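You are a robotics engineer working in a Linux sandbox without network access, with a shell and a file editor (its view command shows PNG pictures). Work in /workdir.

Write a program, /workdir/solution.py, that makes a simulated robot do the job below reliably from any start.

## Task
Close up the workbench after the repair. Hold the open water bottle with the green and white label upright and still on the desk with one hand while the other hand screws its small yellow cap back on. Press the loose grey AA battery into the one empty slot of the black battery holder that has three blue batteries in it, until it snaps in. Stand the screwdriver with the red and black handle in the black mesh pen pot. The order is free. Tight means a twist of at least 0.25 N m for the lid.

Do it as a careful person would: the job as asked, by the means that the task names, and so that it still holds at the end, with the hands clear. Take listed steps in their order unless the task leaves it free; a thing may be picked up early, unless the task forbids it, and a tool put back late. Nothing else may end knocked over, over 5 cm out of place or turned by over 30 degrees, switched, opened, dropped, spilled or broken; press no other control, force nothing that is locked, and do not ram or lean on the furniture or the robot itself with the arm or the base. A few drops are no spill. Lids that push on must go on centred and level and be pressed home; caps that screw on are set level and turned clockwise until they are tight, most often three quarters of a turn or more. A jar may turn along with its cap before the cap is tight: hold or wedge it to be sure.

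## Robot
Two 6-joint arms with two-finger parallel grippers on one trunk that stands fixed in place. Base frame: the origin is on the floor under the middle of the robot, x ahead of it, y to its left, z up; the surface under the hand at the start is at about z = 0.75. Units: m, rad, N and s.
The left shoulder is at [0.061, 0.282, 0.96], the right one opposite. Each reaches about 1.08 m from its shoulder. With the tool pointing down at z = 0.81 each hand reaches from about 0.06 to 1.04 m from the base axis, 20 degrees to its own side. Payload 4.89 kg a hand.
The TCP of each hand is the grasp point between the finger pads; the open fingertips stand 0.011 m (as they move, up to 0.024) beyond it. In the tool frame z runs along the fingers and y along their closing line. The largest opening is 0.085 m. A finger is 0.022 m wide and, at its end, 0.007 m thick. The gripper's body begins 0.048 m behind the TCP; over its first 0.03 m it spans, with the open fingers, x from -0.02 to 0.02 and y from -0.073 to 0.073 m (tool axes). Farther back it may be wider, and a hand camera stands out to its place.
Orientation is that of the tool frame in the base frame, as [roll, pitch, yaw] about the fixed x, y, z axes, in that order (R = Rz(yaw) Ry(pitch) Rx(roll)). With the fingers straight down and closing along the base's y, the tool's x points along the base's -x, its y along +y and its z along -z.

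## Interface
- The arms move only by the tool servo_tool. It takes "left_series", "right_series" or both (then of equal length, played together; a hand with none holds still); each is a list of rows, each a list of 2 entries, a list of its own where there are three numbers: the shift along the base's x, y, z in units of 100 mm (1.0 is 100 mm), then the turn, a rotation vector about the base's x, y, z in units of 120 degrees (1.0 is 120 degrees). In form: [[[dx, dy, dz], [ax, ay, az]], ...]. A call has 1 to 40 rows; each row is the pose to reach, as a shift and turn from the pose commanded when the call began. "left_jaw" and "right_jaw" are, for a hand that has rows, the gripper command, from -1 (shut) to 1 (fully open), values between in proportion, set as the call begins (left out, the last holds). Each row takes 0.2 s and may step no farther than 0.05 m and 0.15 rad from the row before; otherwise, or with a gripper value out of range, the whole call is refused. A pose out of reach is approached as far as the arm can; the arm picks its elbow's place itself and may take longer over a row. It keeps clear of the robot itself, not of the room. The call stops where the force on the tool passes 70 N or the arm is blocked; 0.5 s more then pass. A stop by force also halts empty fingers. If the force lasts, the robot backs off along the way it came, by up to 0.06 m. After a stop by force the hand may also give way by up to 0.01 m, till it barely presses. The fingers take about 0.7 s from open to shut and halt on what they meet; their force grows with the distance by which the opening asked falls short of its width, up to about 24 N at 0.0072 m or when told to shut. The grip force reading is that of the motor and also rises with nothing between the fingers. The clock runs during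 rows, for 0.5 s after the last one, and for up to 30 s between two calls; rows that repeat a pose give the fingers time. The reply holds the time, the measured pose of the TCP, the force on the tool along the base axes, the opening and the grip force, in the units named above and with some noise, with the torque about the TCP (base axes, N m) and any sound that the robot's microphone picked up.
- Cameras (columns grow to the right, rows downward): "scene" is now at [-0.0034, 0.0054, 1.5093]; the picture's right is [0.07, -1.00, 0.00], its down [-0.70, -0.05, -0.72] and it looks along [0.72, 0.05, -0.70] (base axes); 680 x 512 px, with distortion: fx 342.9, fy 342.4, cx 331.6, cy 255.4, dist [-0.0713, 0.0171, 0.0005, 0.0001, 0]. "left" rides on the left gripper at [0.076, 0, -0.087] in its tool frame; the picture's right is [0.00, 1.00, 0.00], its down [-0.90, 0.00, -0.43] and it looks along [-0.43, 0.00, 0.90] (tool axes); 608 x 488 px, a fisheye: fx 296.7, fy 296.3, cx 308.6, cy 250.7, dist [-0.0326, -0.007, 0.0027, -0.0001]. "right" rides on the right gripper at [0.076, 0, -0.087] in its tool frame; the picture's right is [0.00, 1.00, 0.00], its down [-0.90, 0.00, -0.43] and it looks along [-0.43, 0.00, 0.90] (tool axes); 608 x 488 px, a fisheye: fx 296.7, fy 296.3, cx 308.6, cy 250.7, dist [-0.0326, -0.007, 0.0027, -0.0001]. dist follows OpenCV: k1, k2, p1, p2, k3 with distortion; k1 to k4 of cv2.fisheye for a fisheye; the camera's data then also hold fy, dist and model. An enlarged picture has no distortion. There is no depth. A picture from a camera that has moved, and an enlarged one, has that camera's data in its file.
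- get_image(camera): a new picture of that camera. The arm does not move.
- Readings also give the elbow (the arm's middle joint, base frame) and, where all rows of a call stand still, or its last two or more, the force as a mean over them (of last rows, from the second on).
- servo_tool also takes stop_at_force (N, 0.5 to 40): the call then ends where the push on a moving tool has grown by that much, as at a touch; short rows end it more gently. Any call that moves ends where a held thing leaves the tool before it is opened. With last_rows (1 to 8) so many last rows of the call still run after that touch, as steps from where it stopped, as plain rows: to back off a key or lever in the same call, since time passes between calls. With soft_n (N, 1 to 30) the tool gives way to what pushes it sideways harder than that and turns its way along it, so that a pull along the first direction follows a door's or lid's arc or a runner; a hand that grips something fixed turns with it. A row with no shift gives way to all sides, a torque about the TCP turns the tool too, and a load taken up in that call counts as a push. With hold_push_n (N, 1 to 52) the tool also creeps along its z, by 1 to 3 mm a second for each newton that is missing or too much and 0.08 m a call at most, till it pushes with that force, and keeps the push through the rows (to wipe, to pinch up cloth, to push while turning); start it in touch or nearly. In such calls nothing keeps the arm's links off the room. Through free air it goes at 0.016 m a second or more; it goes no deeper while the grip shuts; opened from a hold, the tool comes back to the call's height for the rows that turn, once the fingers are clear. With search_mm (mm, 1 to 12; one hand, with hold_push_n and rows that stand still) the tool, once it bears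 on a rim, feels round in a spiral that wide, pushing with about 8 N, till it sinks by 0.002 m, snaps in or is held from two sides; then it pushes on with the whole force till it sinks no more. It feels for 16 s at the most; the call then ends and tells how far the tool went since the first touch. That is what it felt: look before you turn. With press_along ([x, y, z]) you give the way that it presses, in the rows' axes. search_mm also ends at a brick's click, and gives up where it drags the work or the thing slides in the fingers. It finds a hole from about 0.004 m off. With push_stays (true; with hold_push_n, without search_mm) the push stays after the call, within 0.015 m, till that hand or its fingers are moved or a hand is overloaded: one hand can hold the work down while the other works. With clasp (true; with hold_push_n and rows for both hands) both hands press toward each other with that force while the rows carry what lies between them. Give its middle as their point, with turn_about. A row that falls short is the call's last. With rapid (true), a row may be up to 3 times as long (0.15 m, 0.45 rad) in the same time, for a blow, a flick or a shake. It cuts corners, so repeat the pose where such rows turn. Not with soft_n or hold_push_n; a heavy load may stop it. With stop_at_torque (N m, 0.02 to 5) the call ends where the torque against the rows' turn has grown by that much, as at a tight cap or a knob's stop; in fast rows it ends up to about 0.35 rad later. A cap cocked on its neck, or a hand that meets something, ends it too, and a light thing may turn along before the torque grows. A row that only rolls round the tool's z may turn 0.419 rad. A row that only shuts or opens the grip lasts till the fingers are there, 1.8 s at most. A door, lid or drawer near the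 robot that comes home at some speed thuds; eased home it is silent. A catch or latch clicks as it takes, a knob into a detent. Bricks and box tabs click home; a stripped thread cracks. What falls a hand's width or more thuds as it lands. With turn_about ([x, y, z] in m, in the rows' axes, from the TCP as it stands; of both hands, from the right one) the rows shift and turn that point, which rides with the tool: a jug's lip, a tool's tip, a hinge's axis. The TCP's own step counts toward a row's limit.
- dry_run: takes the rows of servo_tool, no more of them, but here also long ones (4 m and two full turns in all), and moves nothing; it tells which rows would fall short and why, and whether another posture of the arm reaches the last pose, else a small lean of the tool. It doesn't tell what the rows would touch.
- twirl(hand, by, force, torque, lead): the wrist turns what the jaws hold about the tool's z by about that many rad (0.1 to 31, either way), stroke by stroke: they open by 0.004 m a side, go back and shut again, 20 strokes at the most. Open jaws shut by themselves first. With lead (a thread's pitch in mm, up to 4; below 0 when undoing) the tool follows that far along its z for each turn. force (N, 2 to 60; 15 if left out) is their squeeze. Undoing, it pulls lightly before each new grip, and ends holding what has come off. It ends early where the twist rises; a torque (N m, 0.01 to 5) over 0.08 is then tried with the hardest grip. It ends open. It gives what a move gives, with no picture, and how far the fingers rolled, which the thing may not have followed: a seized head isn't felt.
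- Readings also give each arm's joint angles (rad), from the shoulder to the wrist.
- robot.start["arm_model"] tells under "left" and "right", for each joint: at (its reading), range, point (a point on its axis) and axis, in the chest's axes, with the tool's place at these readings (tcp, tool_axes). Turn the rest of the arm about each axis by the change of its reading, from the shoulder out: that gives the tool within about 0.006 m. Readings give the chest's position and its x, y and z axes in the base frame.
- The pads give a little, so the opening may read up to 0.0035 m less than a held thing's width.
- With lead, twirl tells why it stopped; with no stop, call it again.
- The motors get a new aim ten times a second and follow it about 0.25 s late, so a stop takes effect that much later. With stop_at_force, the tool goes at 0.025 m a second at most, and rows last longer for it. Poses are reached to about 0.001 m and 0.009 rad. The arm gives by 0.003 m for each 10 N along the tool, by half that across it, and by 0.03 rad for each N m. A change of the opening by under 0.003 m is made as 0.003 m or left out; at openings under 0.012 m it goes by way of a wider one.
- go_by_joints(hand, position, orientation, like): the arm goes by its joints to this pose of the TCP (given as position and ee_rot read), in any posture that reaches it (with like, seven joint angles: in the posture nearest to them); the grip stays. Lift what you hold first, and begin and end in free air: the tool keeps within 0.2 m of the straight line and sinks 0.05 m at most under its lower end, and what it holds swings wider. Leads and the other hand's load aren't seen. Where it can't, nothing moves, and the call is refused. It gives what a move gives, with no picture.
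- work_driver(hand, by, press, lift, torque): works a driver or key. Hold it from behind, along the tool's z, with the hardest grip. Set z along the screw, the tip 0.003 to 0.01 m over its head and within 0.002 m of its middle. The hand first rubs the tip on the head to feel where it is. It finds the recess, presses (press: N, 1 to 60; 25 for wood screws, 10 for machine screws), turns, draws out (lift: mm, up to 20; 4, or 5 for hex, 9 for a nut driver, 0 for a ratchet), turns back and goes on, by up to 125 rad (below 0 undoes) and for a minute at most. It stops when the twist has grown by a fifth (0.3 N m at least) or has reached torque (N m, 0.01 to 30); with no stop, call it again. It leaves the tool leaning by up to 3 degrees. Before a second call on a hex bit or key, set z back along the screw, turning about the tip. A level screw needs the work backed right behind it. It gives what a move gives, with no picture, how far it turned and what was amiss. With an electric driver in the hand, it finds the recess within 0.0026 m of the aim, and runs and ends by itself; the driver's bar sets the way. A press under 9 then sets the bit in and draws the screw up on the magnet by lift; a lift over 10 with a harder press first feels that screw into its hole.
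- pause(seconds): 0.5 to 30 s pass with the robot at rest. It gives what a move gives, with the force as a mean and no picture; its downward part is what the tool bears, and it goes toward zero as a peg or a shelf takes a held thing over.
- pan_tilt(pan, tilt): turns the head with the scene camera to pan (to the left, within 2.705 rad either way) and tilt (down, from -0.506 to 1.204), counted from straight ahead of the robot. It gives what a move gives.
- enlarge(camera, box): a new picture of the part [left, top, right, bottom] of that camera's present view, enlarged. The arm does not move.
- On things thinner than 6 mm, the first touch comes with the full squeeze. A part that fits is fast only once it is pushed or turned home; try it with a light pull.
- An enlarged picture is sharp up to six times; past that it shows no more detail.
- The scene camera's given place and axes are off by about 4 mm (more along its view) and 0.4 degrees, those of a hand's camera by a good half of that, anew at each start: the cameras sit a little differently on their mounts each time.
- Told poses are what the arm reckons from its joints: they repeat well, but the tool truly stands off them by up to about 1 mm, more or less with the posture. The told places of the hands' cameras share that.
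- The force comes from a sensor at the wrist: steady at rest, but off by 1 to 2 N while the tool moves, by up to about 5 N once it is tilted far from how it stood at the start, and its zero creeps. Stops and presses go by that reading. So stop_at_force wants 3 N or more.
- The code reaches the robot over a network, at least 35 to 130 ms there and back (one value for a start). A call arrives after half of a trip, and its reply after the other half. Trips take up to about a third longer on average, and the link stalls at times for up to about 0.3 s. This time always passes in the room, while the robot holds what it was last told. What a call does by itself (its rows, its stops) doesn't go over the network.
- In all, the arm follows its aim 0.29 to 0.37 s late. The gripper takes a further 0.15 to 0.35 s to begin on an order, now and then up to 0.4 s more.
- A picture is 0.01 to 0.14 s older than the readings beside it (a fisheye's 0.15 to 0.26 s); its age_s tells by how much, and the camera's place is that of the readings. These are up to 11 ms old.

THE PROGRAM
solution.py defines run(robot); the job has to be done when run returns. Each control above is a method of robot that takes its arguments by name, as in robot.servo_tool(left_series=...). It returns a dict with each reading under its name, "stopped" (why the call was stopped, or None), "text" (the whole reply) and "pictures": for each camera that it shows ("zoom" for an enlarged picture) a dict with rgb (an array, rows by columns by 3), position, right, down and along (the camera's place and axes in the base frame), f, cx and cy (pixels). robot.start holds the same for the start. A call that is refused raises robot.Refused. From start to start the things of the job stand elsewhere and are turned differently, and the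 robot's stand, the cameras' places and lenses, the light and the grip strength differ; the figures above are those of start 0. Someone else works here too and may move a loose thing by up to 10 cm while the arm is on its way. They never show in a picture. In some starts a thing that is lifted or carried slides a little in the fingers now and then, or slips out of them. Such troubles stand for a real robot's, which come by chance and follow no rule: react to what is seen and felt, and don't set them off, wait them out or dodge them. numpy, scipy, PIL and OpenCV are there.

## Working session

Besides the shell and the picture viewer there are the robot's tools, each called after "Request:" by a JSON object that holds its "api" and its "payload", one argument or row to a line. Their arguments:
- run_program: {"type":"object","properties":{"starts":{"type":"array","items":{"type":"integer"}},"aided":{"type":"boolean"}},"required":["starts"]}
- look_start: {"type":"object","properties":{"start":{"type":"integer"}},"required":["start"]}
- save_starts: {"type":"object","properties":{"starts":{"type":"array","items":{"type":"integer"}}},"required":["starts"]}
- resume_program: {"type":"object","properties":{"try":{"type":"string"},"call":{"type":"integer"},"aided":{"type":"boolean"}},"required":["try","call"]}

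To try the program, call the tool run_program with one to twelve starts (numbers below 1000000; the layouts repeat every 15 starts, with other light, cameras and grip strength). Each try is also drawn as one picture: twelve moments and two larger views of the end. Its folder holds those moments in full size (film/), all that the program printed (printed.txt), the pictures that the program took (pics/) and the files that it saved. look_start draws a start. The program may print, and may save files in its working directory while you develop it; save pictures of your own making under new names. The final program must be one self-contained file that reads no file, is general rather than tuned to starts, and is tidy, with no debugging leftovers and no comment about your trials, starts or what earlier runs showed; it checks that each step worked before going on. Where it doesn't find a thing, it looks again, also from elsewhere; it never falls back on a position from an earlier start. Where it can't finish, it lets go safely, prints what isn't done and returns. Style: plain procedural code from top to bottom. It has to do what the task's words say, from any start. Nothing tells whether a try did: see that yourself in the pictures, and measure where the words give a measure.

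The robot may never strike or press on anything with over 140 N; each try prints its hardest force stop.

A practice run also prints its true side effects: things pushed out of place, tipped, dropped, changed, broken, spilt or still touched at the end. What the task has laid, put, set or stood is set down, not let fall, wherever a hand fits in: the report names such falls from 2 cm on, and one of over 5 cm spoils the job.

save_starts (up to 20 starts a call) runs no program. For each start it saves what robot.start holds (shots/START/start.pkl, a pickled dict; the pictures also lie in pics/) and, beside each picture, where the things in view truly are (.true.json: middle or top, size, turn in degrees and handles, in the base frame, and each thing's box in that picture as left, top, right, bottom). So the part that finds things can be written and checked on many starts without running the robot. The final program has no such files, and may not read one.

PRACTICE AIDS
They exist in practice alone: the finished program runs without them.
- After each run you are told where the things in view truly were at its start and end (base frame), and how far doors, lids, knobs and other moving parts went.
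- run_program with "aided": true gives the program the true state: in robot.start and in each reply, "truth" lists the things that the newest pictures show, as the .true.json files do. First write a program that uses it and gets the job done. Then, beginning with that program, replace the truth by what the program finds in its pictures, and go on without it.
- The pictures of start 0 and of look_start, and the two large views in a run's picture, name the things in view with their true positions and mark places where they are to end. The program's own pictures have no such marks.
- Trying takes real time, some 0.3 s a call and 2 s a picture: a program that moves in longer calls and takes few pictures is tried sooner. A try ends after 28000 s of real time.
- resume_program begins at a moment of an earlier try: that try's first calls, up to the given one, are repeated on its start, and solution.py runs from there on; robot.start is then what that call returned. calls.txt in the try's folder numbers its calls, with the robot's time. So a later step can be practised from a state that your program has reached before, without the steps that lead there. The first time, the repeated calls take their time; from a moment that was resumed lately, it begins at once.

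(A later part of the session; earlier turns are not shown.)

Request:
{"api": "run_program", "payload": {
  "starts": [33,58,60,61,62,63,64,65,66,67,68,69],
  "aided": true
}}

```text
start 33: the program ran to its end; ended at 459 s after 198 calls; force stops 0; side effects: none; picture: runs/024_start33/film.png
truly, at the start (base frame, m): water bottle middle [0.456, -0.107, 0.856], turned -147.0 degrees; cross-head screwdriver middle [0.304, -0.224, 0.759], turned -113.0 degrees; pen pot middle [0.456, -0.355, 0.799], turned 117.0 degrees; adapter cord middle [0.505, 0.234, 0.752]; target box middle [0.633, -0.12, 0.851], turned -90.0 degrees; 9 volt adapter middle [0.572, 0.045, 0.776], turned -90.0 degrees; test button middle [0.566, -0.335, 0.771], slid to -0.0 (shut 0.0, open 0.002); AA battery middle [0.42, 0.23, 0.757], turned -90.0 degrees; glue gun middle [0.675, 0.145, 0.771], turned -78.0 degrees; hot glue stick middle [0.618, 0.311, 0.763], turned -16.0 degrees; battery tester middle [0.575, -0.335, 0.767], turned -90.0 degrees; hot glue stick middle [0.621, 0.323, 0.763], turned -16.0 degrees; hot glue stick middle [0.624, 0.335, 0.763], turned -16.0 degrees; opened glue stick pack middle [0.625, 0.349, 0.76], turned -106.0 degrees; rechargeable AA battery middle [0.56, -0.43, 0.761], turned 0.0 degrees; jumper wire middle [0.596, 0.389, 0.762]
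truly, at the end (base frame, m): water bottle middle [0.456, -0.107, 0.856], turned -146.0 degrees; cross-head screwdriver middle [0.455, -0.351, 0.816], turned 87.0 degrees; pen pot middle [0.456, -0.355, 0.799], turned 117.0 degrees; lid middle [0.456, -0.107, 0.96], turned -11.0 degrees; near flywheel middle [0.576, 0.574, 0.9], turned to -0.0 degrees (shut 0.0, open 360.0); jumper wire middle [0.565, 0.491, 0.83]; jumper wire middle [0.557, 0.507, 0.833]; test button middle [0.566, -0.335, 0.771], slid to -0.0 (shut 0.0, open 0.002); far flywheel middle [0.681, 0.574, 0.902], turned to -0.0 degrees (shut 0.0, open 360.0); launcher turret middle [0.628, 0.683, 0.974], turned to 0.0 degrees (shut 0.0, open 30.0); jumper wire middle [0.579, 0.548, 0.81]; barrel plug middle [0.532, 0.44, 0.758], turned -178.0 degrees; battery tester middle [0.575, -0.335, 0.767], turned -90.0 degrees; rechargeable AA battery middle [0.56, -0.43, 0.761], turned 0.0 degrees; jumper wire middle [0.542, 0.5, 0.776]; jumper wire middle [0.553, 0.408, 0.755]
truly, parts that move: test button slides from 0 (shut) to 2 (open) mm: -0 at the start, -0 to -0 on the way, -0 at the end; near flywheel turns from 0 (shut) to 360 (open) degrees: -0 at the start, -0 to -0 on the way, -0 at the end; far flywheel turns from 0 (shut) to 360 (open) degrees: -0 at the start, -0 to -0 on the way, -0 at the end; launcher turret turns from 0 (shut) to 30 (open) degrees: 0 at the start, 0 to 0 on the way, 0 at the end; tester needle turns from 0 (shut) to 84 (open) degrees: 0 at the start, 0 to 0 on the way, 0 at the end; tape measure hook slides from 0 (shut) to 58 (open) mm: -0 at the start, -0 to -0 on the way, -0 at the end; tape measure lock slides from 0 (shut) to 8 (open) mm: 0 at the start, 0 to 0 on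 the way, 0 at the end

start 58: the program ran to its end; ended at 501 s after 223 calls; force stops 0; side effects: none; picture: runs/024_start58/film.png
truly, at the start (base frame, m): water bottle middle [0.395, 0.084, 0.856], turned -179.0 degrees; spare holder's second slot middle [0.722, 0.322, 0.76], turned 122.0 degrees; cross-head screwdriver middle [0.232, -0.238, 0.759], turned 61.0 degrees; pen pot middle [0.317, -0.442, 0.799], turned -137.0 degrees; target box middle [0.583, -0.17, 0.851], turned -90.0 degrees; hot glue stick middle [0.568, 0.261, 0.763], turned -16.0 degrees; hot glue stick middle [0.571, 0.273, 0.763], turned -16.0 degrees; hot glue stick middle [0.574, 0.285, 0.763], turned -16.0 degrees; opened glue stick pack middle [0.575, 0.299, 0.76], turned -106.0 degrees; jumper wire middle [0.515, 0.441, 0.83]; glue gun middle [0.625, 0.095, 0.771], turned -78.0 degrees; servo lead middle [0.7, 0.271, 0.768]; servo lead middle [0.701, 0.273, 0.768]; jumper wire middle [0.546, 0.339, 0.762]; jumper wire middle [0.507, 0.457, 0.833]; test button middle [0.516, -0.385, 0.771], slid to -0.0 (shut 0.0, open 0.002)
truly, at the end (base frame, m): water bottle middle [0.394, 0.084, 0.856], turned 174.0 degrees; spare holder's second slot middle [0.722, 0.322, 0.76], turned 122.0 degrees; cross-head screwdriver middle [0.316, -0.446, 0.816], turned -85.0 degrees; pen pot middle [0.317, -0.442, 0.799], turned -137.0 degrees; near flywheel middle [0.526, 0.524, 0.9], turned to -0.0 degrees (shut 0.0, open 360.0); jumper wire middle [0.507, 0.457, 0.833]; jumper wire middle [0.515, 0.441, 0.83]; lid middle [0.394, 0.084, 0.96], turned 7.0 degrees; far flywheel middle [0.631, 0.524, 0.902], turned to -0.0 degrees (shut 0.0, open 360.0); launcher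 turret middle [0.578, 0.633, 0.974], turned to 0.0 degrees (shut 0.0, open 30.0); jumper wire middle [0.529, 0.498, 0.81]; test button middle [0.516, -0.385, 0.771], slid to -0.0 (shut 0.0, open 0.002); jumper wire middle [0.492, 0.45, 0.776]; target box middle [0.583, -0.17, 0.851], turned -90.0 degrees; sensor lead middle [0.582, 0.414, 0.78]; sensor lead middle [0.579, 0.414, 0.779]
truly, parts that move: test button slides from 0 (shut) to 2 (open) mm: -0 at the start, -0 to -0 on the way, -0 at the end; near flywheel turns from 0 (shut) to 360 (open) degrees: -0 at the start, -0 to -0 on the way, -0 at the end; far flywheel turns from 0 (shut) to 360 (open) degrees: -0 at the start, -0 to -0 on the way, -0 at the end; launcher turret turns from 0 (shut) to 30 (open) degrees: 0 at the start, 0 to 0 on the way, 0 at the end; tester needle turns from 0 (shut) to 84 (open) degrees: 0 at the start, 0 to 0 on the way, 0 at the end; tape measure hook slides from 0 (shut) to 58 (open) mm: -0 at the start, -0 to -0 on the way, -0 at the end; tape measure lock slides from 0 (shut) to 8 (open) mm: 0 at the start, 0 to 0 on the way, 0 at the end
293 Could not yet fit the battery: the left hand was stopped: stopped in row 5 (left hand): the held thing left the tool; the commanded pose is now the measured one.

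start 60: the program ran to its end; ended at 464 s after 206 calls; force stops 0; side effects: none; picture: runs/024_start60/film.png
truly, at the start (base frame, m): water bottle middle [0.572, 0.132, 0.856], turned -77.0 degrees; cross-head screwdriver middle [0.52, -0.352, 0.759], turned 107.0 degrees; pen pot middle [0.589, -0.075, 0.799], turned -18.0 degrees; lid middle [0.51, -0.01, 0.756], turned -90.0 degrees; target box middle [0.783, -0.12, 0.851], turned -90.0 degrees; AA battery middle [0.57, 0.23, 0.757], turned -90.0 degrees; test button middle [0.716, -0.335, 0.771], slid to -0.0 (shut 0.0, open 0.002); 9 volt adapter middle [0.722, 0.045, 0.776], turned -90.0 degrees; battery tester middle [0.725, -0.335, 0.767], turned -90.0 degrees
truly, at the end (base frame, m): water bottle middle [0.572, 0.131, 0.856], turned -76.0 degrees; spare holder's second slot middle [0.921, 0.373, 0.76], turned 122.0 degrees; cross-head screwdriver middle [0.593, -0.074, 0.816], turned 43.0 degrees; pen pot middle [0.589, -0.075, 0.799], turned -18.0 degrees; lid middle [0.572, 0.131, 0.96], turned 93.0 degrees; near flywheel middle [0.725, 0.574, 0.9], turned to -0.0 degrees (shut 0.0, open 360.0); jumper wire middle [0.707, 0.507, 0.833]; jumper wire middle [0.715, 0.491, 0.83]
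truly, parts that move: test button slides from 0 (shut) to 2 (open) mm: -0 at the start, -0 to -0 on the way, -0 at the end; near flywheel turns from 0 (shut) to 360 (open) degrees: -0 at the start, -0 to -0 on the way, -0 at the end; tester needle turns from 0 (shut) to 84 (open) degrees: 0 at the start, 0 to 0 on the way, 0 at the end; far flywheel turns from 0 (shut) to 360 (open) degrees: -0 at the start, -0 to -0 on the way, -0 at the end; launcher turret turns from 0 (shut) to 30 (open) degrees: 0 at the start, 0 to 0 on the way, 0 at the end; tape measure hook slides from 0 (shut) to 58 (open) mm: -0 at the start, -0 to -0 on the way, -0 at the end; tape measure lock slides from 0 (shut) to 8 (open) mm: 0 at the start, 0 to 0 on the way, 0 at the end
315 Could not yet fit the battery: the left hand fell short.

start 61: the program ran to its end; ended at 397 s after 179 calls; force stops 0; side effects: none; picture: runs/024_start61/film.png
truly, at the start (base frame, m): water bottle middle [0.483, -0.114, 0.856], turned -25.0 degrees; cross-head screwdriver middle [0.39, -0.416, 0.759], turned 85.0 degrees; pen pot middle [0.493, -0.257, 0.799], turned 94.0 degrees; test button middle [0.616, -0.435, 0.771], slid to -0.0 (shut 0.0, open 0.002); battery tester middle [0.625, -0.435, 0.767], turned -90.0 degrees; target box middle [0.683, -0.22, 0.851], turned -90.0 degrees; rechargeable AA battery middle [0.61, -0.53, 0.761], turned 0.0 degrees; rechargeable AA battery middle [0.61, -0.55, 0.761], turned 0.0 degrees; AA battery middle [0.61, -0.57, 0.761], turned 0.0 degrees; AA battery middle [0.47, 0.13, 0.757], turned -90.0 degrees; AA battery middle [0.61, -0.59, 0.761], turned 0.0 degrees; battery tray middle [0.61, -0.58, 0.76], turned -90.0 degrees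; AA battery middle [0.61, -0.61, 0.761], turned 0.0 degrees; adapter cord middle [0.555, 0.134, 0.752]; AA battery middle [0.61, -0.63, 0.761], turned 0.0 degrees
truly, at the end (base frame, m): water bottle middle [0.483, -0.114, 0.856], turned -25.0 degrees; cross-head screwdriver middle [0.494, -0.253, 0.815], turned 89.0 degrees; pen pot middle [0.493, -0.257, 0.799], turned 94.0 degrees; lid middle [0.483, -0.114, 0.96], turned 32.0 degrees; near flywheel middle [0.625, 0.474, 0.9], turned to -0.0 degrees (shut 0.0, open 360.0); jumper wire middle [0.607, 0.407, 0.833]; jumper wire middle [0.615, 0.391, 0.83]; launcher turret middle [0.678, 0.583, 0.974], turned to 0.0 degrees (shut 0.0, open 30.0); far flywheel middle [0.73, 0.475, 0.902], turned to -0.0 degrees (shut 0.0, open 360.0); jumper wire middle [0.629, 0.448, 0.81]; jumper wire middle [0.592, 0.4, 0.776]; jumper wire middle [0.584, 0.401, 0.763]; usb plug middle [0.603, 0.391, 0.767], turned -90.0 degrees; barrel plug middle [0.581, 0.341, 0.758], turned -178.0 degrees; test button middle [0.616, -0.435, 0.771], slid to -0.0 (shut 0.0, open 0.002); jumper wire middle [0.586, 0.431, 0.758]
truly, parts that move: test button slides from 0 (shut) to 2 (open) mm: -0 at the start, -0 to -0 on the way, -0 at the end; near flywheel turns from 0 (shut) to 360 (open) degrees: -0 at the start, -0 to -0 on the way, -0 at the end; launcher turret turns from 0 (shut) to 30 (open) degrees: 0 at the start, 0 to 0 on the way, 0 at the end; far flywheel turns from 0 (shut) to 360 (open) degrees: -0 at the start, -0 to -0 on the way, -0 at the end; tester needle turns from 0 (shut) to 84 (open) degrees: 0 at the start, 0 to 0 on the way, 0 at the end; tape measure hook slides from 0 (shut) to 58 (open) mm: -0 at the start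, -0 to -0 on the way, -0 at the end; tape measure lock slides from 0 (shut) to 8 (open) mm: 0 at the start, 0 to 0 on the way, 0 at the end

start 62: the program ran to its end; ended at 401 s after 184 calls; force stops 0; side effects: none; picture: runs/024_start62/film.png
truly, at the start (base frame, m): water bottle middle [0.578, -0.053, 0.856], turned -10.0 degrees; cross-head screwdriver middle [0.487, -0.337, 0.759], turned -113.0 degrees; pen pot middle [0.608, -0.229, 0.799], turned 9.0 degrees; target box middle [0.783, -0.12, 0.851], turned -90.0 degrees; test button middle [0.716, -0.335, 0.771], slid to -0.0 (shut 0.0, open 0.002); AA battery middle [0.57, 0.23, 0.757], turned -90.0 degrees; battery tester middle [0.725, -0.335, 0.767], turned -90.0 degrees; adapter cord middle [0.655, 0.234, 0.752]; rechargeable AA battery middle [0.71, -0.43, 0.761], turned 0.0 degrees; lid middle [0.51, -0.01, 0.756], turned -90.0 degrees; rechargeable AA battery middle [0.71, -0.45, 0.761], turned 0.0 degrees; AA battery middle [0.71, -0.47, 0.761], turned 0.0 degrees; 9 volt adapter middle [0.722, 0.045, 0.776], turned -90.0 degrees; battery tray middle [0.71, -0.48, 0.76], turned -90.0 degrees; AA battery middle [0.71, -0.49, 0.761], turned 0.0 degrees
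truly, at the end (base frame, m): water bottle middle [0.578, -0.053, 0.856], turned -11.0 degrees; cross-head screwdriver middle [0.612, -0.225, 0.816], turned 82.0 degrees; pen pot middle [0.608, -0.229, 0.799], turned 9.0 degrees; lid middle [0.578, -0.053, 0.96], turned 72.0 degrees; near flywheel middle [0.726, 0.574, 0.9], turned to -0.0 degrees (shut 0.0, open 360.0); jumper wire middle [0.707, 0.507, 0.833]; jumper wire middle [0.715, 0.491, 0.83]
truly, parts that move: test button slides from 0 (shut) to 2 (open) mm: -0 at the start, -0 to -0 on the way, -0 at the end; near flywheel turns from 0 (shut) to 360 (open) degrees: -0 at the start, -0 to -0 on the way, -0 at the end; tester needle turns from 0 (shut) to 84 (open) degrees: 0 at the start, 0 to 0 on the way, 0 at the end; far flywheel turns from 0 (shut) to 360 (open) degrees: -0 at the start, -0 to -0 on the way, -0 at the end; launcher turret turns from 0 (shut) to 30 (open) degrees: 0 at the start, 0 to 0 on the way, 0 at the end; tape measure hook slides from 0 (shut) to 58 (open) mm: -0 at the start, -0 to -0 on the way, -0 at the end

start 63: the program ran to its end; ended at 442 s after 191 calls; force stops 0; side effects: none; picture: runs/024_start63/film.png
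truly, at the start (base frame, m): water bottle middle [0.456, -0.107, 0.856], turned -147.0 degrees; spare holder's second slot middle [0.772, 0.372, 0.76], turned 122.0 degrees; cross-head screwdriver middle [0.304, -0.224, 0.759], turned -113.0 degrees; pen pot middle [0.456, -0.355, 0.799], turned 117.0 degrees; target box middle [0.633, -0.12, 0.851], turned -90.0 degrees; test button middle [0.566, -0.335, 0.771], slid to -0.0 (shut 0.0, open 0.002); battery tester middle [0.575, -0.335, 0.767], turned -90.0 degrees; rechargeable AA battery middle [0.56, -0.43, 0.761], turned 0.0 degrees; battery charger middle [0.72, -0.335, 0.766], turned -90.0 degrees; rechargeable AA battery middle [0.56, -0.45, 0.761], turned 0.0 degrees; AA battery middle [0.56, -0.47, 0.761], turned 0.0 degrees; AA battery middle [0.56, -0.49, 0.761], turned 0.0 degrees; battery tray middle [0.56, -0.48, 0.76], turned -90.0 degrees; dead battery tub middle [0.66, -0.48, 0.77], turned -90.0 degrees; adapter cord middle [0.505, 0.234, 0.752]; AA battery middle [0.56, -0.51, 0.761], turned 0.0 degrees
truly, at the end (base frame, m): water bottle middle [0.456, -0.109, 0.856], turned -147.0 degrees; spare holder's second slot middle [0.772, 0.372, 0.76], turned 122.0 degrees; cross-head screwdriver middle [0.456, -0.351, 0.816], turned 91.0 degrees; pen pot middle [0.456, -0.355, 0.799], turned 117.0 degrees; lid middle [0.456, -0.109, 0.96], turned -8.0 degrees; near flywheel middle [0.576, 0.574, 0.9], turned to -0.0 degrees (shut 0.0, open 360.0); jumper wire middle [0.565, 0.491, 0.83]; jumper wire middle [0.557, 0.507, 0.833]; test button middle [0.566, -0.335, 0.771], slid to -0.0 (shut 0.0, open 0.002); far flywheel middle [0.681, 0.574, 0.902], turned to -0.0 degrees (shut 0.0, open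 360.0); launcher turret middle [0.628, 0.683, 0.974], turned to 0.0 degrees (shut 0.0, open 30.0); jumper wire middle [0.579, 0.548, 0.81]; barrel plug middle [0.532, 0.44, 0.758], turned -178.0 degrees; battery tester middle [0.575, -0.335, 0.767], turned -90.0 degrees; jumper wire middle [0.542, 0.5, 0.776]; jumper wire middle [0.553, 0.408, 0.755]
truly, parts that move: test button slides from 0 (shut) to 2 (open) mm: -0 at the start, -0 to -0 on the way, -0 at the end; near flywheel turns from 0 (shut) to 360 (open) degrees: -0 at the start, -0 to -0 on the way, -0 at the end; far flywheel turns from 0 (shut) to 360 (open) degrees: -0 at the start, -0 to -0 on the way, -0 at the end; launcher turret turns from 0 (shut) to 30 (open) degrees: 0 at the start, 0 to 0 on the way, 0 at the end; tester needle turns from 0 (shut) to 84 (open) degrees: 0 at the start, 0 to 0 on the way, 0 at the end; tape measure hook slides from 0 (shut) to 58 (open) mm: -0 at the start, -0 to -0 on the way, -0 at the end; tape measure lock slides from 0 (shut) to 8 (open) mm: 0 at the start, 0 to 0 on the way, 0 at the end

start 64: the program ran to its end; ended at 434 s after 179 calls; force stops 0; side effects: none; picture: runs/024_start64/film.png
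truly, at the start (base frame, m): water bottle middle [0.3, 0.112, 0.856], turned 91.0 degrees; spare holder's second slot middle [0.772, 0.322, 0.76], turned 122.0 degrees; cross-head screwdriver middle [0.289, -0.295, 0.759], turned 99.0 degrees; pen pot middle [0.396, -0.411, 0.799], turned 100.0 degrees; target box middle [0.633, -0.17, 0.851], turned -90.0 degrees; test button middle [0.566, -0.385, 0.771], slid to -0.0 (shut 0.0, open 0.002); battery tester middle [0.575, -0.385, 0.767], turned -90.0 degrees; near flywheel middle [0.576, 0.524, 0.9], turned to -0.0 degrees (shut 0.0, open 360.0); jumper wire middle [0.565, 0.441, 0.83]; far flywheel middle [0.681, 0.524, 0.902], turned to -0.0 degrees (shut 0.0, open 360.0); jumper wire middle [0.557, 0.457, 0.833]; hot glue stick middle [0.618, 0.261, 0.763], turned -16.0 degrees; hot glue stick middle [0.621, 0.273, 0.763], turned -16.0 degrees; hot glue stick middle [0.624, 0.285, 0.763], turned -16.0 degrees; opened glue stick pack middle [0.625, 0.299, 0.76], turned -106.0 degrees; jumper wire middle [0.596, 0.339, 0.762]
truly, at the end (base frame, m): water bottle middle [0.299, 0.112, 0.856], turned 90.0 degrees; spare holder's second slot middle [0.771, 0.322, 0.76], turned 122.0 degrees; cross-head screwdriver middle [0.394, -0.407, 0.816], turned 90.0 degrees; pen pot middle [0.396, -0.411, 0.799], turned 100.0 degrees; near flywheel middle [0.576, 0.524, 0.9], turned to -0.0 degrees (shut 0.0, open 360.0); jumper wire middle [0.557, 0.457, 0.833]; jumper wire middle [0.565, 0.441, 0.83]; lid middle [0.299, 0.112, 0.96], turned 31.0 degrees; launcher turret middle [0.628, 0.633, 0.974], turned to 0.0 degrees (shut 0.0, open 30.0); far flywheel middle [0.681, 0.524, 0.902], turned to -0.0 degrees (shut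 0.0, open 360.0); jumper wire middle [0.579, 0.498, 0.81]; test button middle [0.566, -0.385, 0.771], slid to -0.0 (shut 0.0, open 0.002); jumper wire middle [0.542, 0.45, 0.776]; barrel plug middle [0.532, 0.39, 0.758], turned -178.0 degrees; usb plug middle [0.553, 0.441, 0.767], turned -90.0 degrees; jumper wire middle [0.534, 0.451, 0.763]
truly, parts that move: test button slides from 0 (shut) to 2 (open) mm: -0 at the start, -0 to -0 on the way, -0 at the end; near flywheel turns from 0 (shut) to 360 (open) degrees: -0 at the start, -0 to -0 on the way, -0 at the end; far flywheel turns from 0 (shut) to 360 (open) degrees: -0 at the start, -0 to -0 on the way, -0 at the end; launcher turret turns from 0 (shut) to 30 (open) degrees: 0 at the start, 0 to 0 on the way, 0 at the end; tester needle turns from 0 (shut) to 84 (open) degrees: 0 at the start, 0 to 0 on the way, 0 at the end; tape measure hook slides from 0 (shut) to 58 (open) mm: -0 at the start, -0 to -0 on the way, -0 at the end; tape measure lock slides from 0 (shut) to 8 (open) mm: 0 at the start, 0 to 0 on the way, 0 at the end

start 65: the program ran to its end; ended at 494 s after 219 calls; force stops 0; side effects: none; picture: runs/024_start65/film.png
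truly, at the start (base frame, m): water bottle middle [0.443, 0.039, 0.856], turned 134.0 degrees; spare holder's second slot middle [0.772, 0.323, 0.76], turned 122.0 degrees; cross-head screwdriver middle [0.268, -0.232, 0.759], turned 82.0 degrees; pen pot middle [0.344, -0.528, 0.799], turned 32.0 degrees; target box middle [0.633, -0.17, 0.851], turned -90.0 degrees; jumper wire middle [0.565, 0.441, 0.83]; adapter cord middle [0.505, 0.184, 0.752]; hot glue stick middle [0.618, 0.262, 0.763], turned -16.0 degrees; jumper wire middle [0.557, 0.457, 0.833]; near flywheel middle [0.575, 0.524, 0.9], turned to -0.0 degrees (shut 0.0, open 360.0); hot glue stick middle [0.621, 0.273, 0.763], turned -16.0 degrees; AA battery middle [0.42, 0.18, 0.757], turned -90.0 degrees; hot glue stick middle [0.624, 0.285, 0.763], turned -16.0 degrees; test button middle [0.566, -0.385, 0.771], slid to -0.0 (shut 0.0, open 0.002); opened glue stick pack middle [0.625, 0.299, 0.76], turned -106.0 degrees; jumper wire middle [0.596, 0.34, 0.762]
truly, at the end (base frame, m): water bottle middle [0.443, 0.039, 0.856], turned 134.0 degrees; spare holder's second slot middle [0.771, 0.323, 0.76], turned 122.0 degrees; cross-head screwdriver middle [0.345, -0.532, 0.815], turned -87.0 degrees; pen pot middle [0.344, -0.529, 0.799], turned 32.0 degrees; near flywheel middle [0.575, 0.524, 0.9], turned to -0.0 degrees (shut 0.0, open 360.0); jumper wire middle [0.557, 0.457, 0.833]; jumper wire middle [0.565, 0.441, 0.83]; launcher turret middle [0.628, 0.633, 0.974], turned to 0.0 degrees (shut 0.0, open 30.0); far flywheel middle [0.68, 0.525, 0.902], turned to -0.0 degrees (shut 0.0, open 360.0); lid middle [0.443, 0.039, 0.96], turned 10.0 degrees; jumper wire middle [0.579, 0.498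, 0.81]; jumper wire middle [0.542, 0.45, 0.776]; test button middle [0.566, -0.385, 0.771], slid to -0.0 (shut 0.0, open 0.002); barrel plug middle [0.531, 0.391, 0.758], turned -178.0 degrees; usb plug middle [0.553, 0.441, 0.767], turned -90.0 degrees; jumper wire middle [0.534, 0.451, 0.763]
truly, parts that move: near flywheel turns from 0 (shut) to 360 (open) degrees: -0 at the start, -0 to -0 on the way, -0 at the end; test button slides from 0 (shut) to 2 (open) mm: -0 at the start, -0 to -0 on the way, -0 at the end; launcher turret turns from 0 (shut) to 30 (open) degrees: 0 at the start, 0 to 0 on the way, 0 at the end; far flywheel turns from 0 (shut) to 360 (open) degrees: -0 at the start, -0 to -0 on the way, -0 at the end; tester needle turns from 0 (shut) to 84 (open) degrees: 0 at the start, 0 to 0 on the way, 0 at the end; tape measure hook slides from 0 (shut) to 58 (open) mm: -0 at the start, -0 to -0 on the way, -0 at the end; tape measure lock slides from 0 (shut) to 8 (open) mm: 0 at the start, 0 to 0 on the way, 0 at the end
277 Could not yet fit the battery: the left hand was stopped: stopped in row 4 (left hand): the held thing left the tool; the commanded pose is now the measured one.

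start 66: the program ran to its end; ended at 522 s after 222 calls; force stops 0; side effects: none; picture: runs/024_start66/film.png
truly, at the start (base frame, m): water bottle middle [0.353, 0.085, 0.856], turned 97.0 degrees; spare holder's second slot middle [0.772, 0.322, 0.76], turned 122.0 degrees; cross-head screwdriver middle [0.421, -0.171, 0.759], turned -171.0 degrees; pen pot middle [0.375, -0.273, 0.799], turned 139.0 degrees; target box middle [0.633, -0.17, 0.851], turned -90.0 degrees; near flywheel middle [0.576, 0.524, 0.9], turned to -0.0 degrees (shut 0.0, open 360.0); jumper wire middle [0.565, 0.441, 0.83]; jumper wire middle [0.557, 0.457, 0.833]; far flywheel middle [0.681, 0.524, 0.902], turned to -0.0 degrees (shut 0.0, open 360.0); test button middle [0.566, -0.385, 0.771], slid to -0.0 (shut 0.0, open 0.002); launcher turret middle [0.628, 0.633, 0.974], turned to 0.0 degrees (shut 0.0, open 30.0); 9 volt adapter middle [0.572, -0.005, 0.776], turned -90.0 degrees; battery tester middle [0.575, -0.385, 0.767], turned -90.0 degrees; jumper wire middle [0.596, 0.339, 0.762]; hot glue stick middle [0.618, 0.261, 0.763], turned -16.0 degrees; hot glue stick middle [0.621, 0.273, 0.763], turned -16.0 degrees
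truly, at the end (base frame, m): water bottle middle [0.353, 0.084, 0.856], turned 97.0 degrees; spare holder's second slot middle [0.772, 0.322, 0.76], turned 122.0 degrees; cross-head screwdriver middle [0.38, -0.271, 0.816], turned -10.0 degrees; pen pot middle [0.375, -0.273, 0.799], turned 140.0 degrees; near flywheel middle [0.576, 0.524, 0.9], turned to -0.0 degrees (shut 0.0, open 360.0); jumper wire middle [0.557, 0.457, 0.833]; jumper wire middle [0.565, 0.441, 0.83]; lid middle [0.353, 0.084, 0.96], turned 7.0 degrees; launcher turret middle [0.628, 0.633, 0.974], turned to 0.0 degrees (shut 0.0, open 30.0); far flywheel middle [0.681, 0.524, 0.902], turned to -0.0 degrees (shut 0.0, open 360.0); jumper wire middle [0.579, 0.498, 0.81]; jumper wire middle [0.542, 0.45, 0.776]; test button middle [0.566, -0.385, 0.771], slid to -0.0 (shut 0.0, open 0.002); barrel plug middle [0.532, 0.39, 0.758], turned -178.0 degrees; usb plug middle [0.553, 0.441, 0.767], turned -90.0 degrees; jumper wire middle [0.534, 0.451, 0.763]
truly, parts that move: near flywheel turns from 0 (shut) to 360 (open) degrees: -0 at the start, -0 to -0 on the way, -0 at the end; far flywheel turns from 0 (shut) to 360 (open) degrees: -0 at the start, -0 to -0 on the way, -0 at the end; test button slides from 0 (shut) to 2 (open) mm: -0 at the start, -0 to -0 on the way, -0 at the end; launcher turret turns from 0 (shut) to 30 (open) degrees: 0 at the start, 0 to 0 on the way, 0 at the end; tester needle turns from 0 (shut) to 84 (open) degrees: 0 at the start, 0 to 0 on the way, 0 at the end; tape measure hook slides from 0 (shut) to 58 (open) mm: -0 at the start, -0 to -0 on the way, -0 at the end; tape measure lock slides from 0 (shut) to 8 (open) mm: 0 at the start, 0 to 0 on the way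, 0 at the end
120 Could not yet cap the bottle: the right hand was stopped: stopped in row 10 (right hand): the held thing left the tool; the commanded pose is now the measured one.

start 67: the program ran to its end; ended at 495 s after 213 calls; force stops 0; side effects: none; picture: runs/024_start67/film.png
truly, at the start (base frame, m): water bottle middle [0.297, 0.179, 0.856], turned 107.0 degrees; spare holder's second slot middle [0.722, 0.322, 0.76], turned 122.0 degrees; cross-head screwdriver middle [0.28, -0.195, 0.759], turned 0.0 degrees; pen pot middle [0.369, -0.453, 0.799], turned 145.0 degrees; target box middle [0.583, -0.17, 0.851], turned -90.0 degrees; test button middle [0.516, -0.385, 0.771], slid to -0.0 (shut 0.0, open 0.002); battery tester middle [0.525, -0.385, 0.767], turned -90.0 degrees; near flywheel middle [0.526, 0.524, 0.9], turned to -0.0 degrees (shut 0.0, open 360.0); battery charger middle [0.67, -0.385, 0.766], turned -90.0 degrees; jumper wire middle [0.515, 0.441, 0.83]; craft stick middle [0.742, -0.2, 0.757], turned -89.0 degrees; jumper wire middle [0.507, 0.457, 0.833]; far flywheel middle [0.631, 0.524, 0.902], turned to -0.0 degrees (shut 0.0, open 360.0); craft stick middle [0.764, -0.204, 0.757], turned -88.0 degrees; rechargeable AA battery middle [0.51, -0.48, 0.761], turned 0.0 degrees; craft stick tray middle [0.775, -0.2, 0.759], turned -90.0 degrees
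truly, at the end (base frame, m): water bottle middle [0.297, 0.179, 0.856], turned 106.0 degrees; spare holder's second slot middle [0.722, 0.322, 0.76], turned 122.0 degrees; cross-head screwdriver middle [0.371, -0.449, 0.816], turned 45.0 degrees; pen pot middle [0.369, -0.453, 0.799], turned 145.0 degrees; near flywheel middle [0.526, 0.524, 0.9], turned to -0.0 degrees (shut 0.0, open 360.0); lid middle [0.297, 0.179, 0.96], turned 31.0 degrees; jumper wire middle [0.507, 0.457, 0.833]; jumper wire middle [0.515, 0.441, 0.83]; far flywheel middle [0.631, 0.524, 0.902], turned to -0.0 degrees (shut 0.0, open 360.0); launcher turret middle [0.578, 0.633, 0.974], turned to 0.0 degrees (shut 0.0, open 30.0); jumper wire middle [0.529, 0.498, 0.81]; test button middle [0.516, -0.385, 0.771], slid to -0.0 (shut 0.0, open 0.002); jumper wire middle [0.492, 0.45, 0.776]; tester needle middle [0.55, -0.376, 0.772], turned to 0.0 degrees (shut 0.0, open 84.0); target box middle [0.583, -0.17, 0.851], turned -90.0 degrees; sensor lead middle [0.582, 0.414, 0.78]
truly, parts that move: test button slides from 0 (shut) to 2 (open) mm: -0 at the start, -0 to -0 on the way, -0 at the end; near flywheel turns from 0 (shut) to 360 (open) degrees: -0 at the start, -0 to -0 on the way, -0 at the end; far flywheel turns from 0 (shut) to 360 (open) degrees: -0 at the start, -0 to -0 on the way, -0 at the end; launcher turret turns from 0 (shut) to 30 (open) degrees: 0 at the start, 0 to 0 on the way, 0 at the end; tester needle turns from 0 (shut) to 84 (open) degrees: 0 at the start, 0 to 0 on the way, 0 at the end; tape measure hook slides from 0 (shut) to 58 (open) mm: -0 at the start, -0 to -0 on the way, -0 at the end; tape measure lock slides from 0 (shut) to 8 (open) mm: 0 at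 the start, 0 to 0 on the way, 0 at the end

start 68: the program ran to its end; ended at 420 s after 178 calls; force stops 0; side effects: none; picture: runs/024_start68/film.png
truly, at the start (base frame, m): water bottle middle [0.476, -0.056, 0.856], turned 179.0 degrees; cross-head screwdriver middle [0.277, -0.225, 0.759], turned 120.0 degrees; pen pot middle [0.285, -0.492, 0.799], turned -74.0 degrees; target box middle [0.633, -0.17, 0.851], turned -90.0 degrees; test button middle [0.566, -0.385, 0.771], slid to -0.0 (shut 0.0, open 0.002); battery tester middle [0.575, -0.385, 0.767], turned -90.0 degrees; rechargeable AA battery middle [0.56, -0.48, 0.761], turned 0.0 degrees; AA battery middle [0.42, 0.18, 0.757], turned -90.0 degrees; rechargeable AA battery middle [0.56, -0.5, 0.761], turned 0.0 degrees; adapter cord middle [0.505, 0.184, 0.752]; 9 volt adapter middle [0.572, -0.005, 0.776], turned -90.0 degrees; lid middle [0.36, -0.06, 0.756], turned -90.0 degrees; battery charger middle [0.72, -0.385, 0.766], turned -90.0 degrees; AA battery middle [0.56, -0.52, 0.761], turned 0.0 degrees
truly, at the end (base frame, m): water bottle middle [0.475, -0.057, 0.856], turned -175.0 degrees; cross-head screwdriver middle [0.289, -0.498, 0.816], turned 8.0 degrees; pen pot middle [0.285, -0.492, 0.799], turned -74.0 degrees; near flywheel middle [0.576, 0.524, 0.9], turned to -0.0 degrees (shut 0.0, open 360.0); jumper wire middle [0.557, 0.457, 0.833]; jumper wire middle [0.565, 0.441, 0.83]; lid middle [0.475, -0.057, 0.96], turned 156.0 degrees; launcher turret middle [0.628, 0.633, 0.974], turned to 0.0 degrees (shut 0.0, open 30.0); far flywheel middle [0.681, 0.524, 0.902], turned to -0.0 degrees (shut 0.0, open 360.0); jumper wire middle [0.579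, 0.498, 0.81]; test button middle [0.566, -0.385, 0.771], slid to -0.0 (shut 0.0, open 0.002); jumper wire middle [0.542, 0.45, 0.776]; barrel plug middle [0.532, 0.39, 0.758], turned -178.0 degrees; usb plug middle [0.553, 0.441, 0.767], turned -90.0 degrees; jumper wire middle [0.534, 0.451, 0.763]; jumper wire middle [0.552, 0.358, 0.755]
truly, parts that move: test button slides from 0 (shut) to 2 (open) mm: -0 at the start, -0 to -0 on the way, -0 at the end; near flywheel turns from 0 (shut) to 360 (open) degrees: -0 at the start, -0 to -0 on the way, -0 at the end; launcher turret turns from 0 (shut) to 30 (open) degrees: 0 at the start, 0 to 0 on the way, 0 at the end; far flywheel turns from 0 (shut) to 360 (open) degrees: -0 at the start, -0 to -0 on the way, -0 at the end; tester needle turns from 0 (shut) to 84 (open) degrees: 0 at the start, 0 to 0 on the way, 0 at the end; tape measure hook slides from 0 (shut) to 58 (open) mm: -0 at the start, -0 to -0 on the way, -0 at the end; tape measure lock slides from 0 (shut) to 8 (open) mm: 0 at the start, 0 to 0 on the way, 0 at the end

start 69: the program ran to its end; ended at 460 s after 205 calls; force stops 0; side effects: none; picture: runs/024_start69/film.png
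truly, at the start (base frame, m): water bottle middle [0.268, 0.252, 0.856], turned -155.0 degrees; spare holder's second slot middle [0.722, 0.322, 0.76], turned 122.0 degrees; cross-head screwdriver middle [0.289, -0.17, 0.759], turned 48.0 degrees; pen pot middle [0.34, -0.497, 0.799], turned 169.0 degrees; target box middle [0.583, -0.17, 0.851], turned -90.0 degrees; far flywheel middle [0.631, 0.524, 0.902], turned to -0.0 degrees (shut 0.0, open 360.0); near flywheel middle [0.526, 0.524, 0.9], turned to -0.0 degrees (shut 0.0, open 360.0); jumper wire middle [0.515, 0.441, 0.83]; jumper wire middle [0.507, 0.457, 0.833]; launcher turret middle [0.578, 0.633, 0.974], turned to 0.0 degrees (shut 0.0, open 30.0); 9 volt adapter middle [0.522, -0.005, 0.776], turned -90.0 degrees; hot glue stick middle [0.574, 0.285, 0.763], turned -16.0 degrees; sensor lead middle [0.586, 0.414, 0.78]; hot glue stick middle [0.571, 0.273, 0.763], turned -16.0 degrees; servo lead middle [0.7, 0.271, 0.768]; servo lead middle [0.701, 0.273, 0.768]
truly, at the end (base frame, m): water bottle middle [0.267, 0.252, 0.856], turned -154.0 degrees; spare holder's second slot middle [0.722, 0.322, 0.76], turned 122.0 degrees; cross-head screwdriver middle [0.343, -0.495, 0.815], turned 46.0 degrees; pen pot middle [0.34, -0.497, 0.799], turned 169.0 degrees; lid middle [0.267, 0.252, 0.96], turned 52.0 degrees; near flywheel middle [0.526, 0.524, 0.9], turned to -0.0 degrees (shut 0.0, open 360.0); jumper wire middle [0.507, 0.457, 0.833]; jumper wire middle [0.515, 0.441, 0.83]; far flywheel middle [0.631, 0.524, 0.902], turned to -0.0 degrees (shut 0.0, open 360.0); launcher turret middle [0.578, 0.633, 0.974], turned to 0.0 degrees (shut 0.0, open 30.0); jumper wire middle [0.529,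 0.498, 0.81]; test button middle [0.516, -0.385, 0.771], slid to -0.0 (shut 0.0, open 0.002); jumper wire middle [0.492, 0.45, 0.776]; target box middle [0.583, -0.17, 0.851], turned -90.0 degrees; sensor lead middle [0.582, 0.414, 0.78]; sensor lead middle [0.579, 0.414, 0.779]
truly, parts that move: far flywheel turns from 0 (shut) to 360 (open) degrees: -0 at the start, -0 to -0 on the way, -0 at the end; near flywheel turns from 0 (shut) to 360 (open) degrees: -0 at the start, -0 to -0 on the way, -0 at the end; launcher turret turns from 0 (shut) to 30 (open) degrees: 0 at the start, 0 to 0 on the way, 0 at the end; test button slides from 0 (shut) to 2 (open) mm: -0 at the start, -0 to -0 on the way, -0 at the end; tester needle turns from 0 (shut) to 84 (open) degrees: 0 at the start, 0 to 0 on the way, 0 at the end; tape measure hook slides from 0 (shut) to 58 (open) mm: -0 at the start, -0 to -0 on the way, -0 at the end; tape measure lock slides from 0 (shut) to 8 (open) mm: 0 at the start, 0 to 0 on the way, 0 at the end
```

```bash
cd /workdir; cat dev/brief.sh dev/win.sh; dev/win.sh 024_start60 285 380 2>&1 | cut -c1-220 | head -70
```

```text
#!/bin/sh
# the lines of a shadow log that matter
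grep -v -E "grain_matches|plan_|DONE|force on the tool changed" $1/dev.txt | awk '!/find v/ || ($9+0<1.0 && $7+0<0.2 && $5!="bottle" && $5!="pot")' | sed -e 's/np.float64//g; s/array//g; s/  */ /g' | cut -c1-${2:-130}
#!/bin/sh
# win.sh run from to : the shadow log between two times
awk -v a=$2 -v b=$3 '$1>=a && $1<=b' runs/$1/dev.txt | grep -v -E "grain_m|force on the tool changed" | sed -e 's/np.float64//g; s/array//g; s/  */ /g; s/stopped: stopped in//' | cut -c1-${4:-135}
 285.0 find v32 l holder reach 0.008 sure 2.17 err [-2. -0.2] -0.3
 285.0 follow v33 battery slid [ 0.3 0. -0.3] 0.3 deg roll -0 q 0.89 elev 0.1 err [-0.7 0.1 0.3] tilt 1 at [0.903, 0.401, 0.82]
 291.1 follow v34 battery slid [ 0.2 0. -0.3] 0.2 deg roll -0 q 0.86 elev -0.2 err [-1. -0.1 -0.6] tilt 0 at [0.921, 0.372, 0.794]
 297.0 feel_towards (True, ([ 0.1, 0.4, 12.6]), 'tip', (19.1), 'held', (24.6))
 311.2 feel_towards (True, ([ 0. , 0.3, 11.7]), 'tip', (23.6), 'held', None)
 311.2 touch_top 23.6
 313.9 servo_tool ['heard: snap']
 315.0 SAY Could not yet fit the battery: the left hand fell short.
 350.3 find v35 l capped reach 0.270 sure 1.78 err [1.5 0.5] 0.0
 350.3 find v36 l pot reach 0.270 sure 2.37 err [0.4 0. ] 0.0
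 350.3 find v38 r screwdriver reach 0.270 sure 2.24 err [0. 2.6] -1.2
 350.3 plan_grasp ('left', 'room 0.030', ([ 0.18, -0.62, -0.77]), ([ 0.21, -0.74, 0.64]))
 350.3 plan_pot ('left', 'room 0.030', ([ 0.55, -0.28, -0.79]), ([-0.66, 0.43, -0.61]))
 350.3 plan_grasp ('right', 'room 0.030', ([ 0.14, -0.48, -0.87]), ([ 0.24, -0.83, 0.5 ]))
 350.3 plan_pot ('right', 'room 0.030', ([ 0.66, 0.35, -0.67]), ([-0.56, -0.38, -0.74]))
 365.6 find v41 r pot reach 0.010 sure 1.95 err [-0.7 -2.1] 0.0
 365.6 find v41 r screwdriver reach 0.010 sure 2.33 err [-0.2 2. ] -1.2
 365.6 plan_grasp ('right', 'room 0.030', ([ 0.14, -0.48, -0.87]), ([ 0.24, -0.83, 0.5 ]))
 373.4 find v42 r screwdriver reach 0.008 sure 1.83 err [-0.4 2. ] -1.2
 378.7 find v43 r screwdriver reach 0.008 sure 1.84 err [0. 1.6] -1.2
```

```bash
cd /workdir; for r in runs/024_*; do echo "== $r"; grep -E "tighten|touch_top|press_home|snap|SAY|TRUE MOVE|crack|thud|leant|lean" $r/dev.txt | cut -c1-170; done | head -150
```

```text
== runs/024_start33
 171.9 touch_top 219.6
 233.4 tighten (True, array([-0.43, -0.02,  0.37]), array([ 0. , -0.9, -0.1]))
 246.2 touch_top 216.7
 271.0 TRUE MOVE cap [0.455, -0.108, 0.988] seen at 151 -> [0.456, -0.107, 0.96] -11.0 0
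 348.3 touch_top 23.5
 351.1     servo_tool ['heard: snap']
 352.3 press_home 10.5
 435.7 TRUE MOVE screwdriver [0.457, -0.338, 0.824] seen at 430 -> [0.455, -0.351, 0.816] 87.0 58
== runs/024_start58
 171.0 touch_top 219.6
 228.9 tighten (True, array([ 0.03, -0.01,  0.36]), array([-0.2, -1. ,  0.5]))
 239.9 touch_top 216.8
 276.4 TRUE MOVE cap [0.394, 0.084, 0.988] seen at 154 -> [0.394, 0.084, 0.96] 7.0 0
 292.8 SAY Could not yet fit the battery: the left hand was stopped: stopped in row 5 (left hand): the held thing left the tool; the commanded pose is now the measured on
 407.4 TRUE MOVE screwdriver [0.315, -0.457, 0.825] seen at 402 -> [0.316, -0.446, 0.816] -85.0 61
 485.9 touch_top 24.3
 488.5     servo_tool ['heard: snap']
 489.8 press_home 11.9
== runs/024_start60
 163.8 touch_top 219.4
 205.9 tighten (True, array([0.09, 0.07, 0.34]), array([ 0.7, -0.9,  0.5]))
 216.7 touch_top 216.4
 249.3 TRUE MOVE cap [0.572, 0.131, 0.989] seen at 143 -> [0.572, 0.131, 0.96] 93.0 0
 311.2 touch_top 23.6
 313.9     servo_tool ['heard: snap']
 315.0 SAY Could not yet fit the battery: the left hand fell short.
 420.9 TRUE MOVE screwdriver [0.601, -0.062, 0.825] seen at 416 -> [0.593, -0.074, 0.816] 43.0 58
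 451.3 touch_top 19.0
 452.5 press_home 18.7
== runs/024_start61
 159.1 touch_top 219.7
 207.7 tighten (True, array([0.07, 0.01, 0.33]), array([ 0. , -0.9, -0.2]))
 217.5 touch_top 216.8
 237.5 TRUE MOVE cap [0.482, -0.115, 0.988] seen at 140 -> [0.483, -0.114, 0.96] 32.0 0
 304.8 touch_top 23.9
 307.4     servo_tool ['heard: snap']
 308.5 press_home 9.5
 380.1 TRUE MOVE screwdriver [0.494, -0.24, 0.825] seen at 375 -> [0.494, -0.253, 0.815] 89.0 58
== runs/024_start62
 160.0 touch_top 219.6
 205.7 tighten (True, array([-0.21, -0.03,  0.35]), array([-0.1, -0.6,  0.1]))
 217.9 touch_top 216.9
 251.2 TRUE MOVE cap [0.577, -0.053, 0.988] seen at 143 -> [0.578, -0.053, 0.96] 72.0 0
 313.8 touch_top 24.1
 316.5     servo_tool ['heard: snap']
 317.5 press_home 9.9
 389.6 TRUE MOVE screwdriver [0.609, -0.213, 0.824] seen at 384 -> [0.612, -0.225, 0.816] 82.0 58
== runs/024_start63
 167.5 touch_top 219.1
 221.2 tighten (True, array([ 0.05, -0.01,  0.34]), array([-0.3, -0.6,  0.2]))
 232.7 touch_top 216.1
 257.1 TRUE MOVE cap [0.457, -0.11, 0.989] seen at 149 -> [0.456, -0.109, 0.96] -8.0 0
 330.3 touch_top 24.0
 333.0     servo_tool ['heard: snap']
 334.2 press_home 11.1
 419.0 TRUE MOVE screwdriver [0.457, -0.337, 0.824] seen at 413 -> [0.456, -0.351, 0.816] 91.0 58
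== runs/024_start64
 167.2 touch_top 219.8
 222.0 tighten (True, array([0.24, 0.12, 0.38]), array([-1. ,  0.7, -0.6]))
 232.4 touch_top 217.1
 271.2 TRUE MOVE cap [0.298, 0.111, 0.988] seen at 150 -> [0.299, 0.112, 0.96] 31.0 0
 329.8 touch_top 23.5
 332.5     servo_tool ['heard: snap']
 333.7 press_home 10.5
 414.4 TRUE MOVE screwdriver [0.397, -0.395, 0.825] seen at 409 -> [0.394, -0.407, 0.816] 90.0 58
== runs/024_start65
 159.3 touch_top 219.4
 210.2 tighten (True, array([-0.01, -0.01,  0.36]), array([ 0.1,  0.1, -0.4]))
 221.6 touch_top 216.6
 256.3 TRUE MOVE cap [0.442, 0.038, 0.988] seen at 142 -> [0.443, 0.039, 0.96] 10.0 0
 276.8 SAY Could not yet fit the battery: the left hand was stopped: stopped in row 4 (left hand): the held thing left the tool; the commanded pose is now the measured on
 289.1 TRUE MOVE battery [0.419, 0.18, 0.782] seen at 274 -> [0.423, 0.179, 0.757] -90.0 72
 398.5 TRUE MOVE screwdriver [0.345, -0.541, 0.824] seen at 393 -> [0.345, -0.532, 0.815] -87.0 57
 478.1 touch_top 23.8
 480.8     servo_tool ['heard: snap']
 481.9 press_home 11.1
== runs/024_start66
 120.3     servo_tool ['heard: thud', 'stopped in row 10 (right hand): the held thing left the tool; the commanded pose is now th']
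 120.3 SAY Could not yet cap the bottle: the right hand was stopped: stopped in row 10 (right hand): the held thing left the tool; the commanded pose is now the measured 
 133.6 TRUE MOVE cap [0.36, -0.06, 0.782] seen at 116 -> [0.358, -0.043, 0.756] -95.0 0
 248.9 touch_top 24.3
 251.6     servo_tool ['heard: snap']
 252.8 press_home 10.8
 335.6 TRUE MOVE screwdriver [0.391, -0.27, 0.824] seen at 330 -> [0.38, -0.271, 0.816] -10.0 68
 428.0 touch_top 219.8
 489.0 tighten (True, array([0.01, 0.06, 0.35]), array([ 0.5, -0.8,  0.4]))
 499.3 touch_top 216.8
== runs/024_start67
 175.4 touch_top 219.2
 224.4 tighten (True, array([-0.01, -0.01,  0.33]), array([ 0.3, -0.1,  0. ]))
 236.6 touch_top 216.7
 274.5 TRUE MOVE cap [0.296, 0.178, 0.988] seen at 156 -> [0.297, 0.179, 0.96] 31.0 0
 329.5 TRUE MOVE battery [0.369, 0.18, 0.782] seen at 295 -> [0.268, 0.074, 0.757] 91.0 0
 390.7 touch_top 24.4
 393.4     servo_tool ['heard: snap']
 394.4 press_home 11.9
 474.1 TRUE MOVE screwdriver [0.382, -0.441, 0.825] seen at 469 -> [0.371, -0.449, 0.816] 45.0 58
== runs/024_start68
 180.1 touch_top 220.3
 211.0 tighten (True, array([ 0.42, -0.17,  0.35]), array([-0.2, -0.3,  0.3]))
 220.9 touch_top 217.4
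 256.6 TRUE MOVE cap [0.476, -0.057, 0.987] seen at 162 -> [0.475, -0.057, 0.96] 156.0 0
 316.2 touch_top 24.2
 318.9     servo_tool ['heard: snap']
 320.2 press_home 11.4
 398.1 TRUE MOVE screwdriver [0.298, -0.495, 0.826] seen at 392 -> [0.289, -0.498, 0.816] 8.0 97
== runs/024_start69
 167.9 touch_top 219.4
 216.8 tighten (True, array([ 0.02, -0.04,  0.33]), array([-0.2, -0.6,  0. ]))
 229.2 touch_top 216.5
 261.9 TRUE MOVE cap [0.267, 0.253, 0.989] seen at 148 -> [0.267, 0.252, 0.96] 52.0 0
 297.1 TRUE MOVE battery [0.371, 0.18, 0.782] seen at 278 -> [0.362, 0.074, 0.757] -90.0 0
 355.8 touch_top 23.9
 358.5     servo_tool ['heard: snap']
 359.6 press_home 12.1
 438.2 TRUE MOVE screwdriver [0.354, -0.484, 0.825] seen at 433 -> [0.343, -0.495, 0.815] 46.0 57
```

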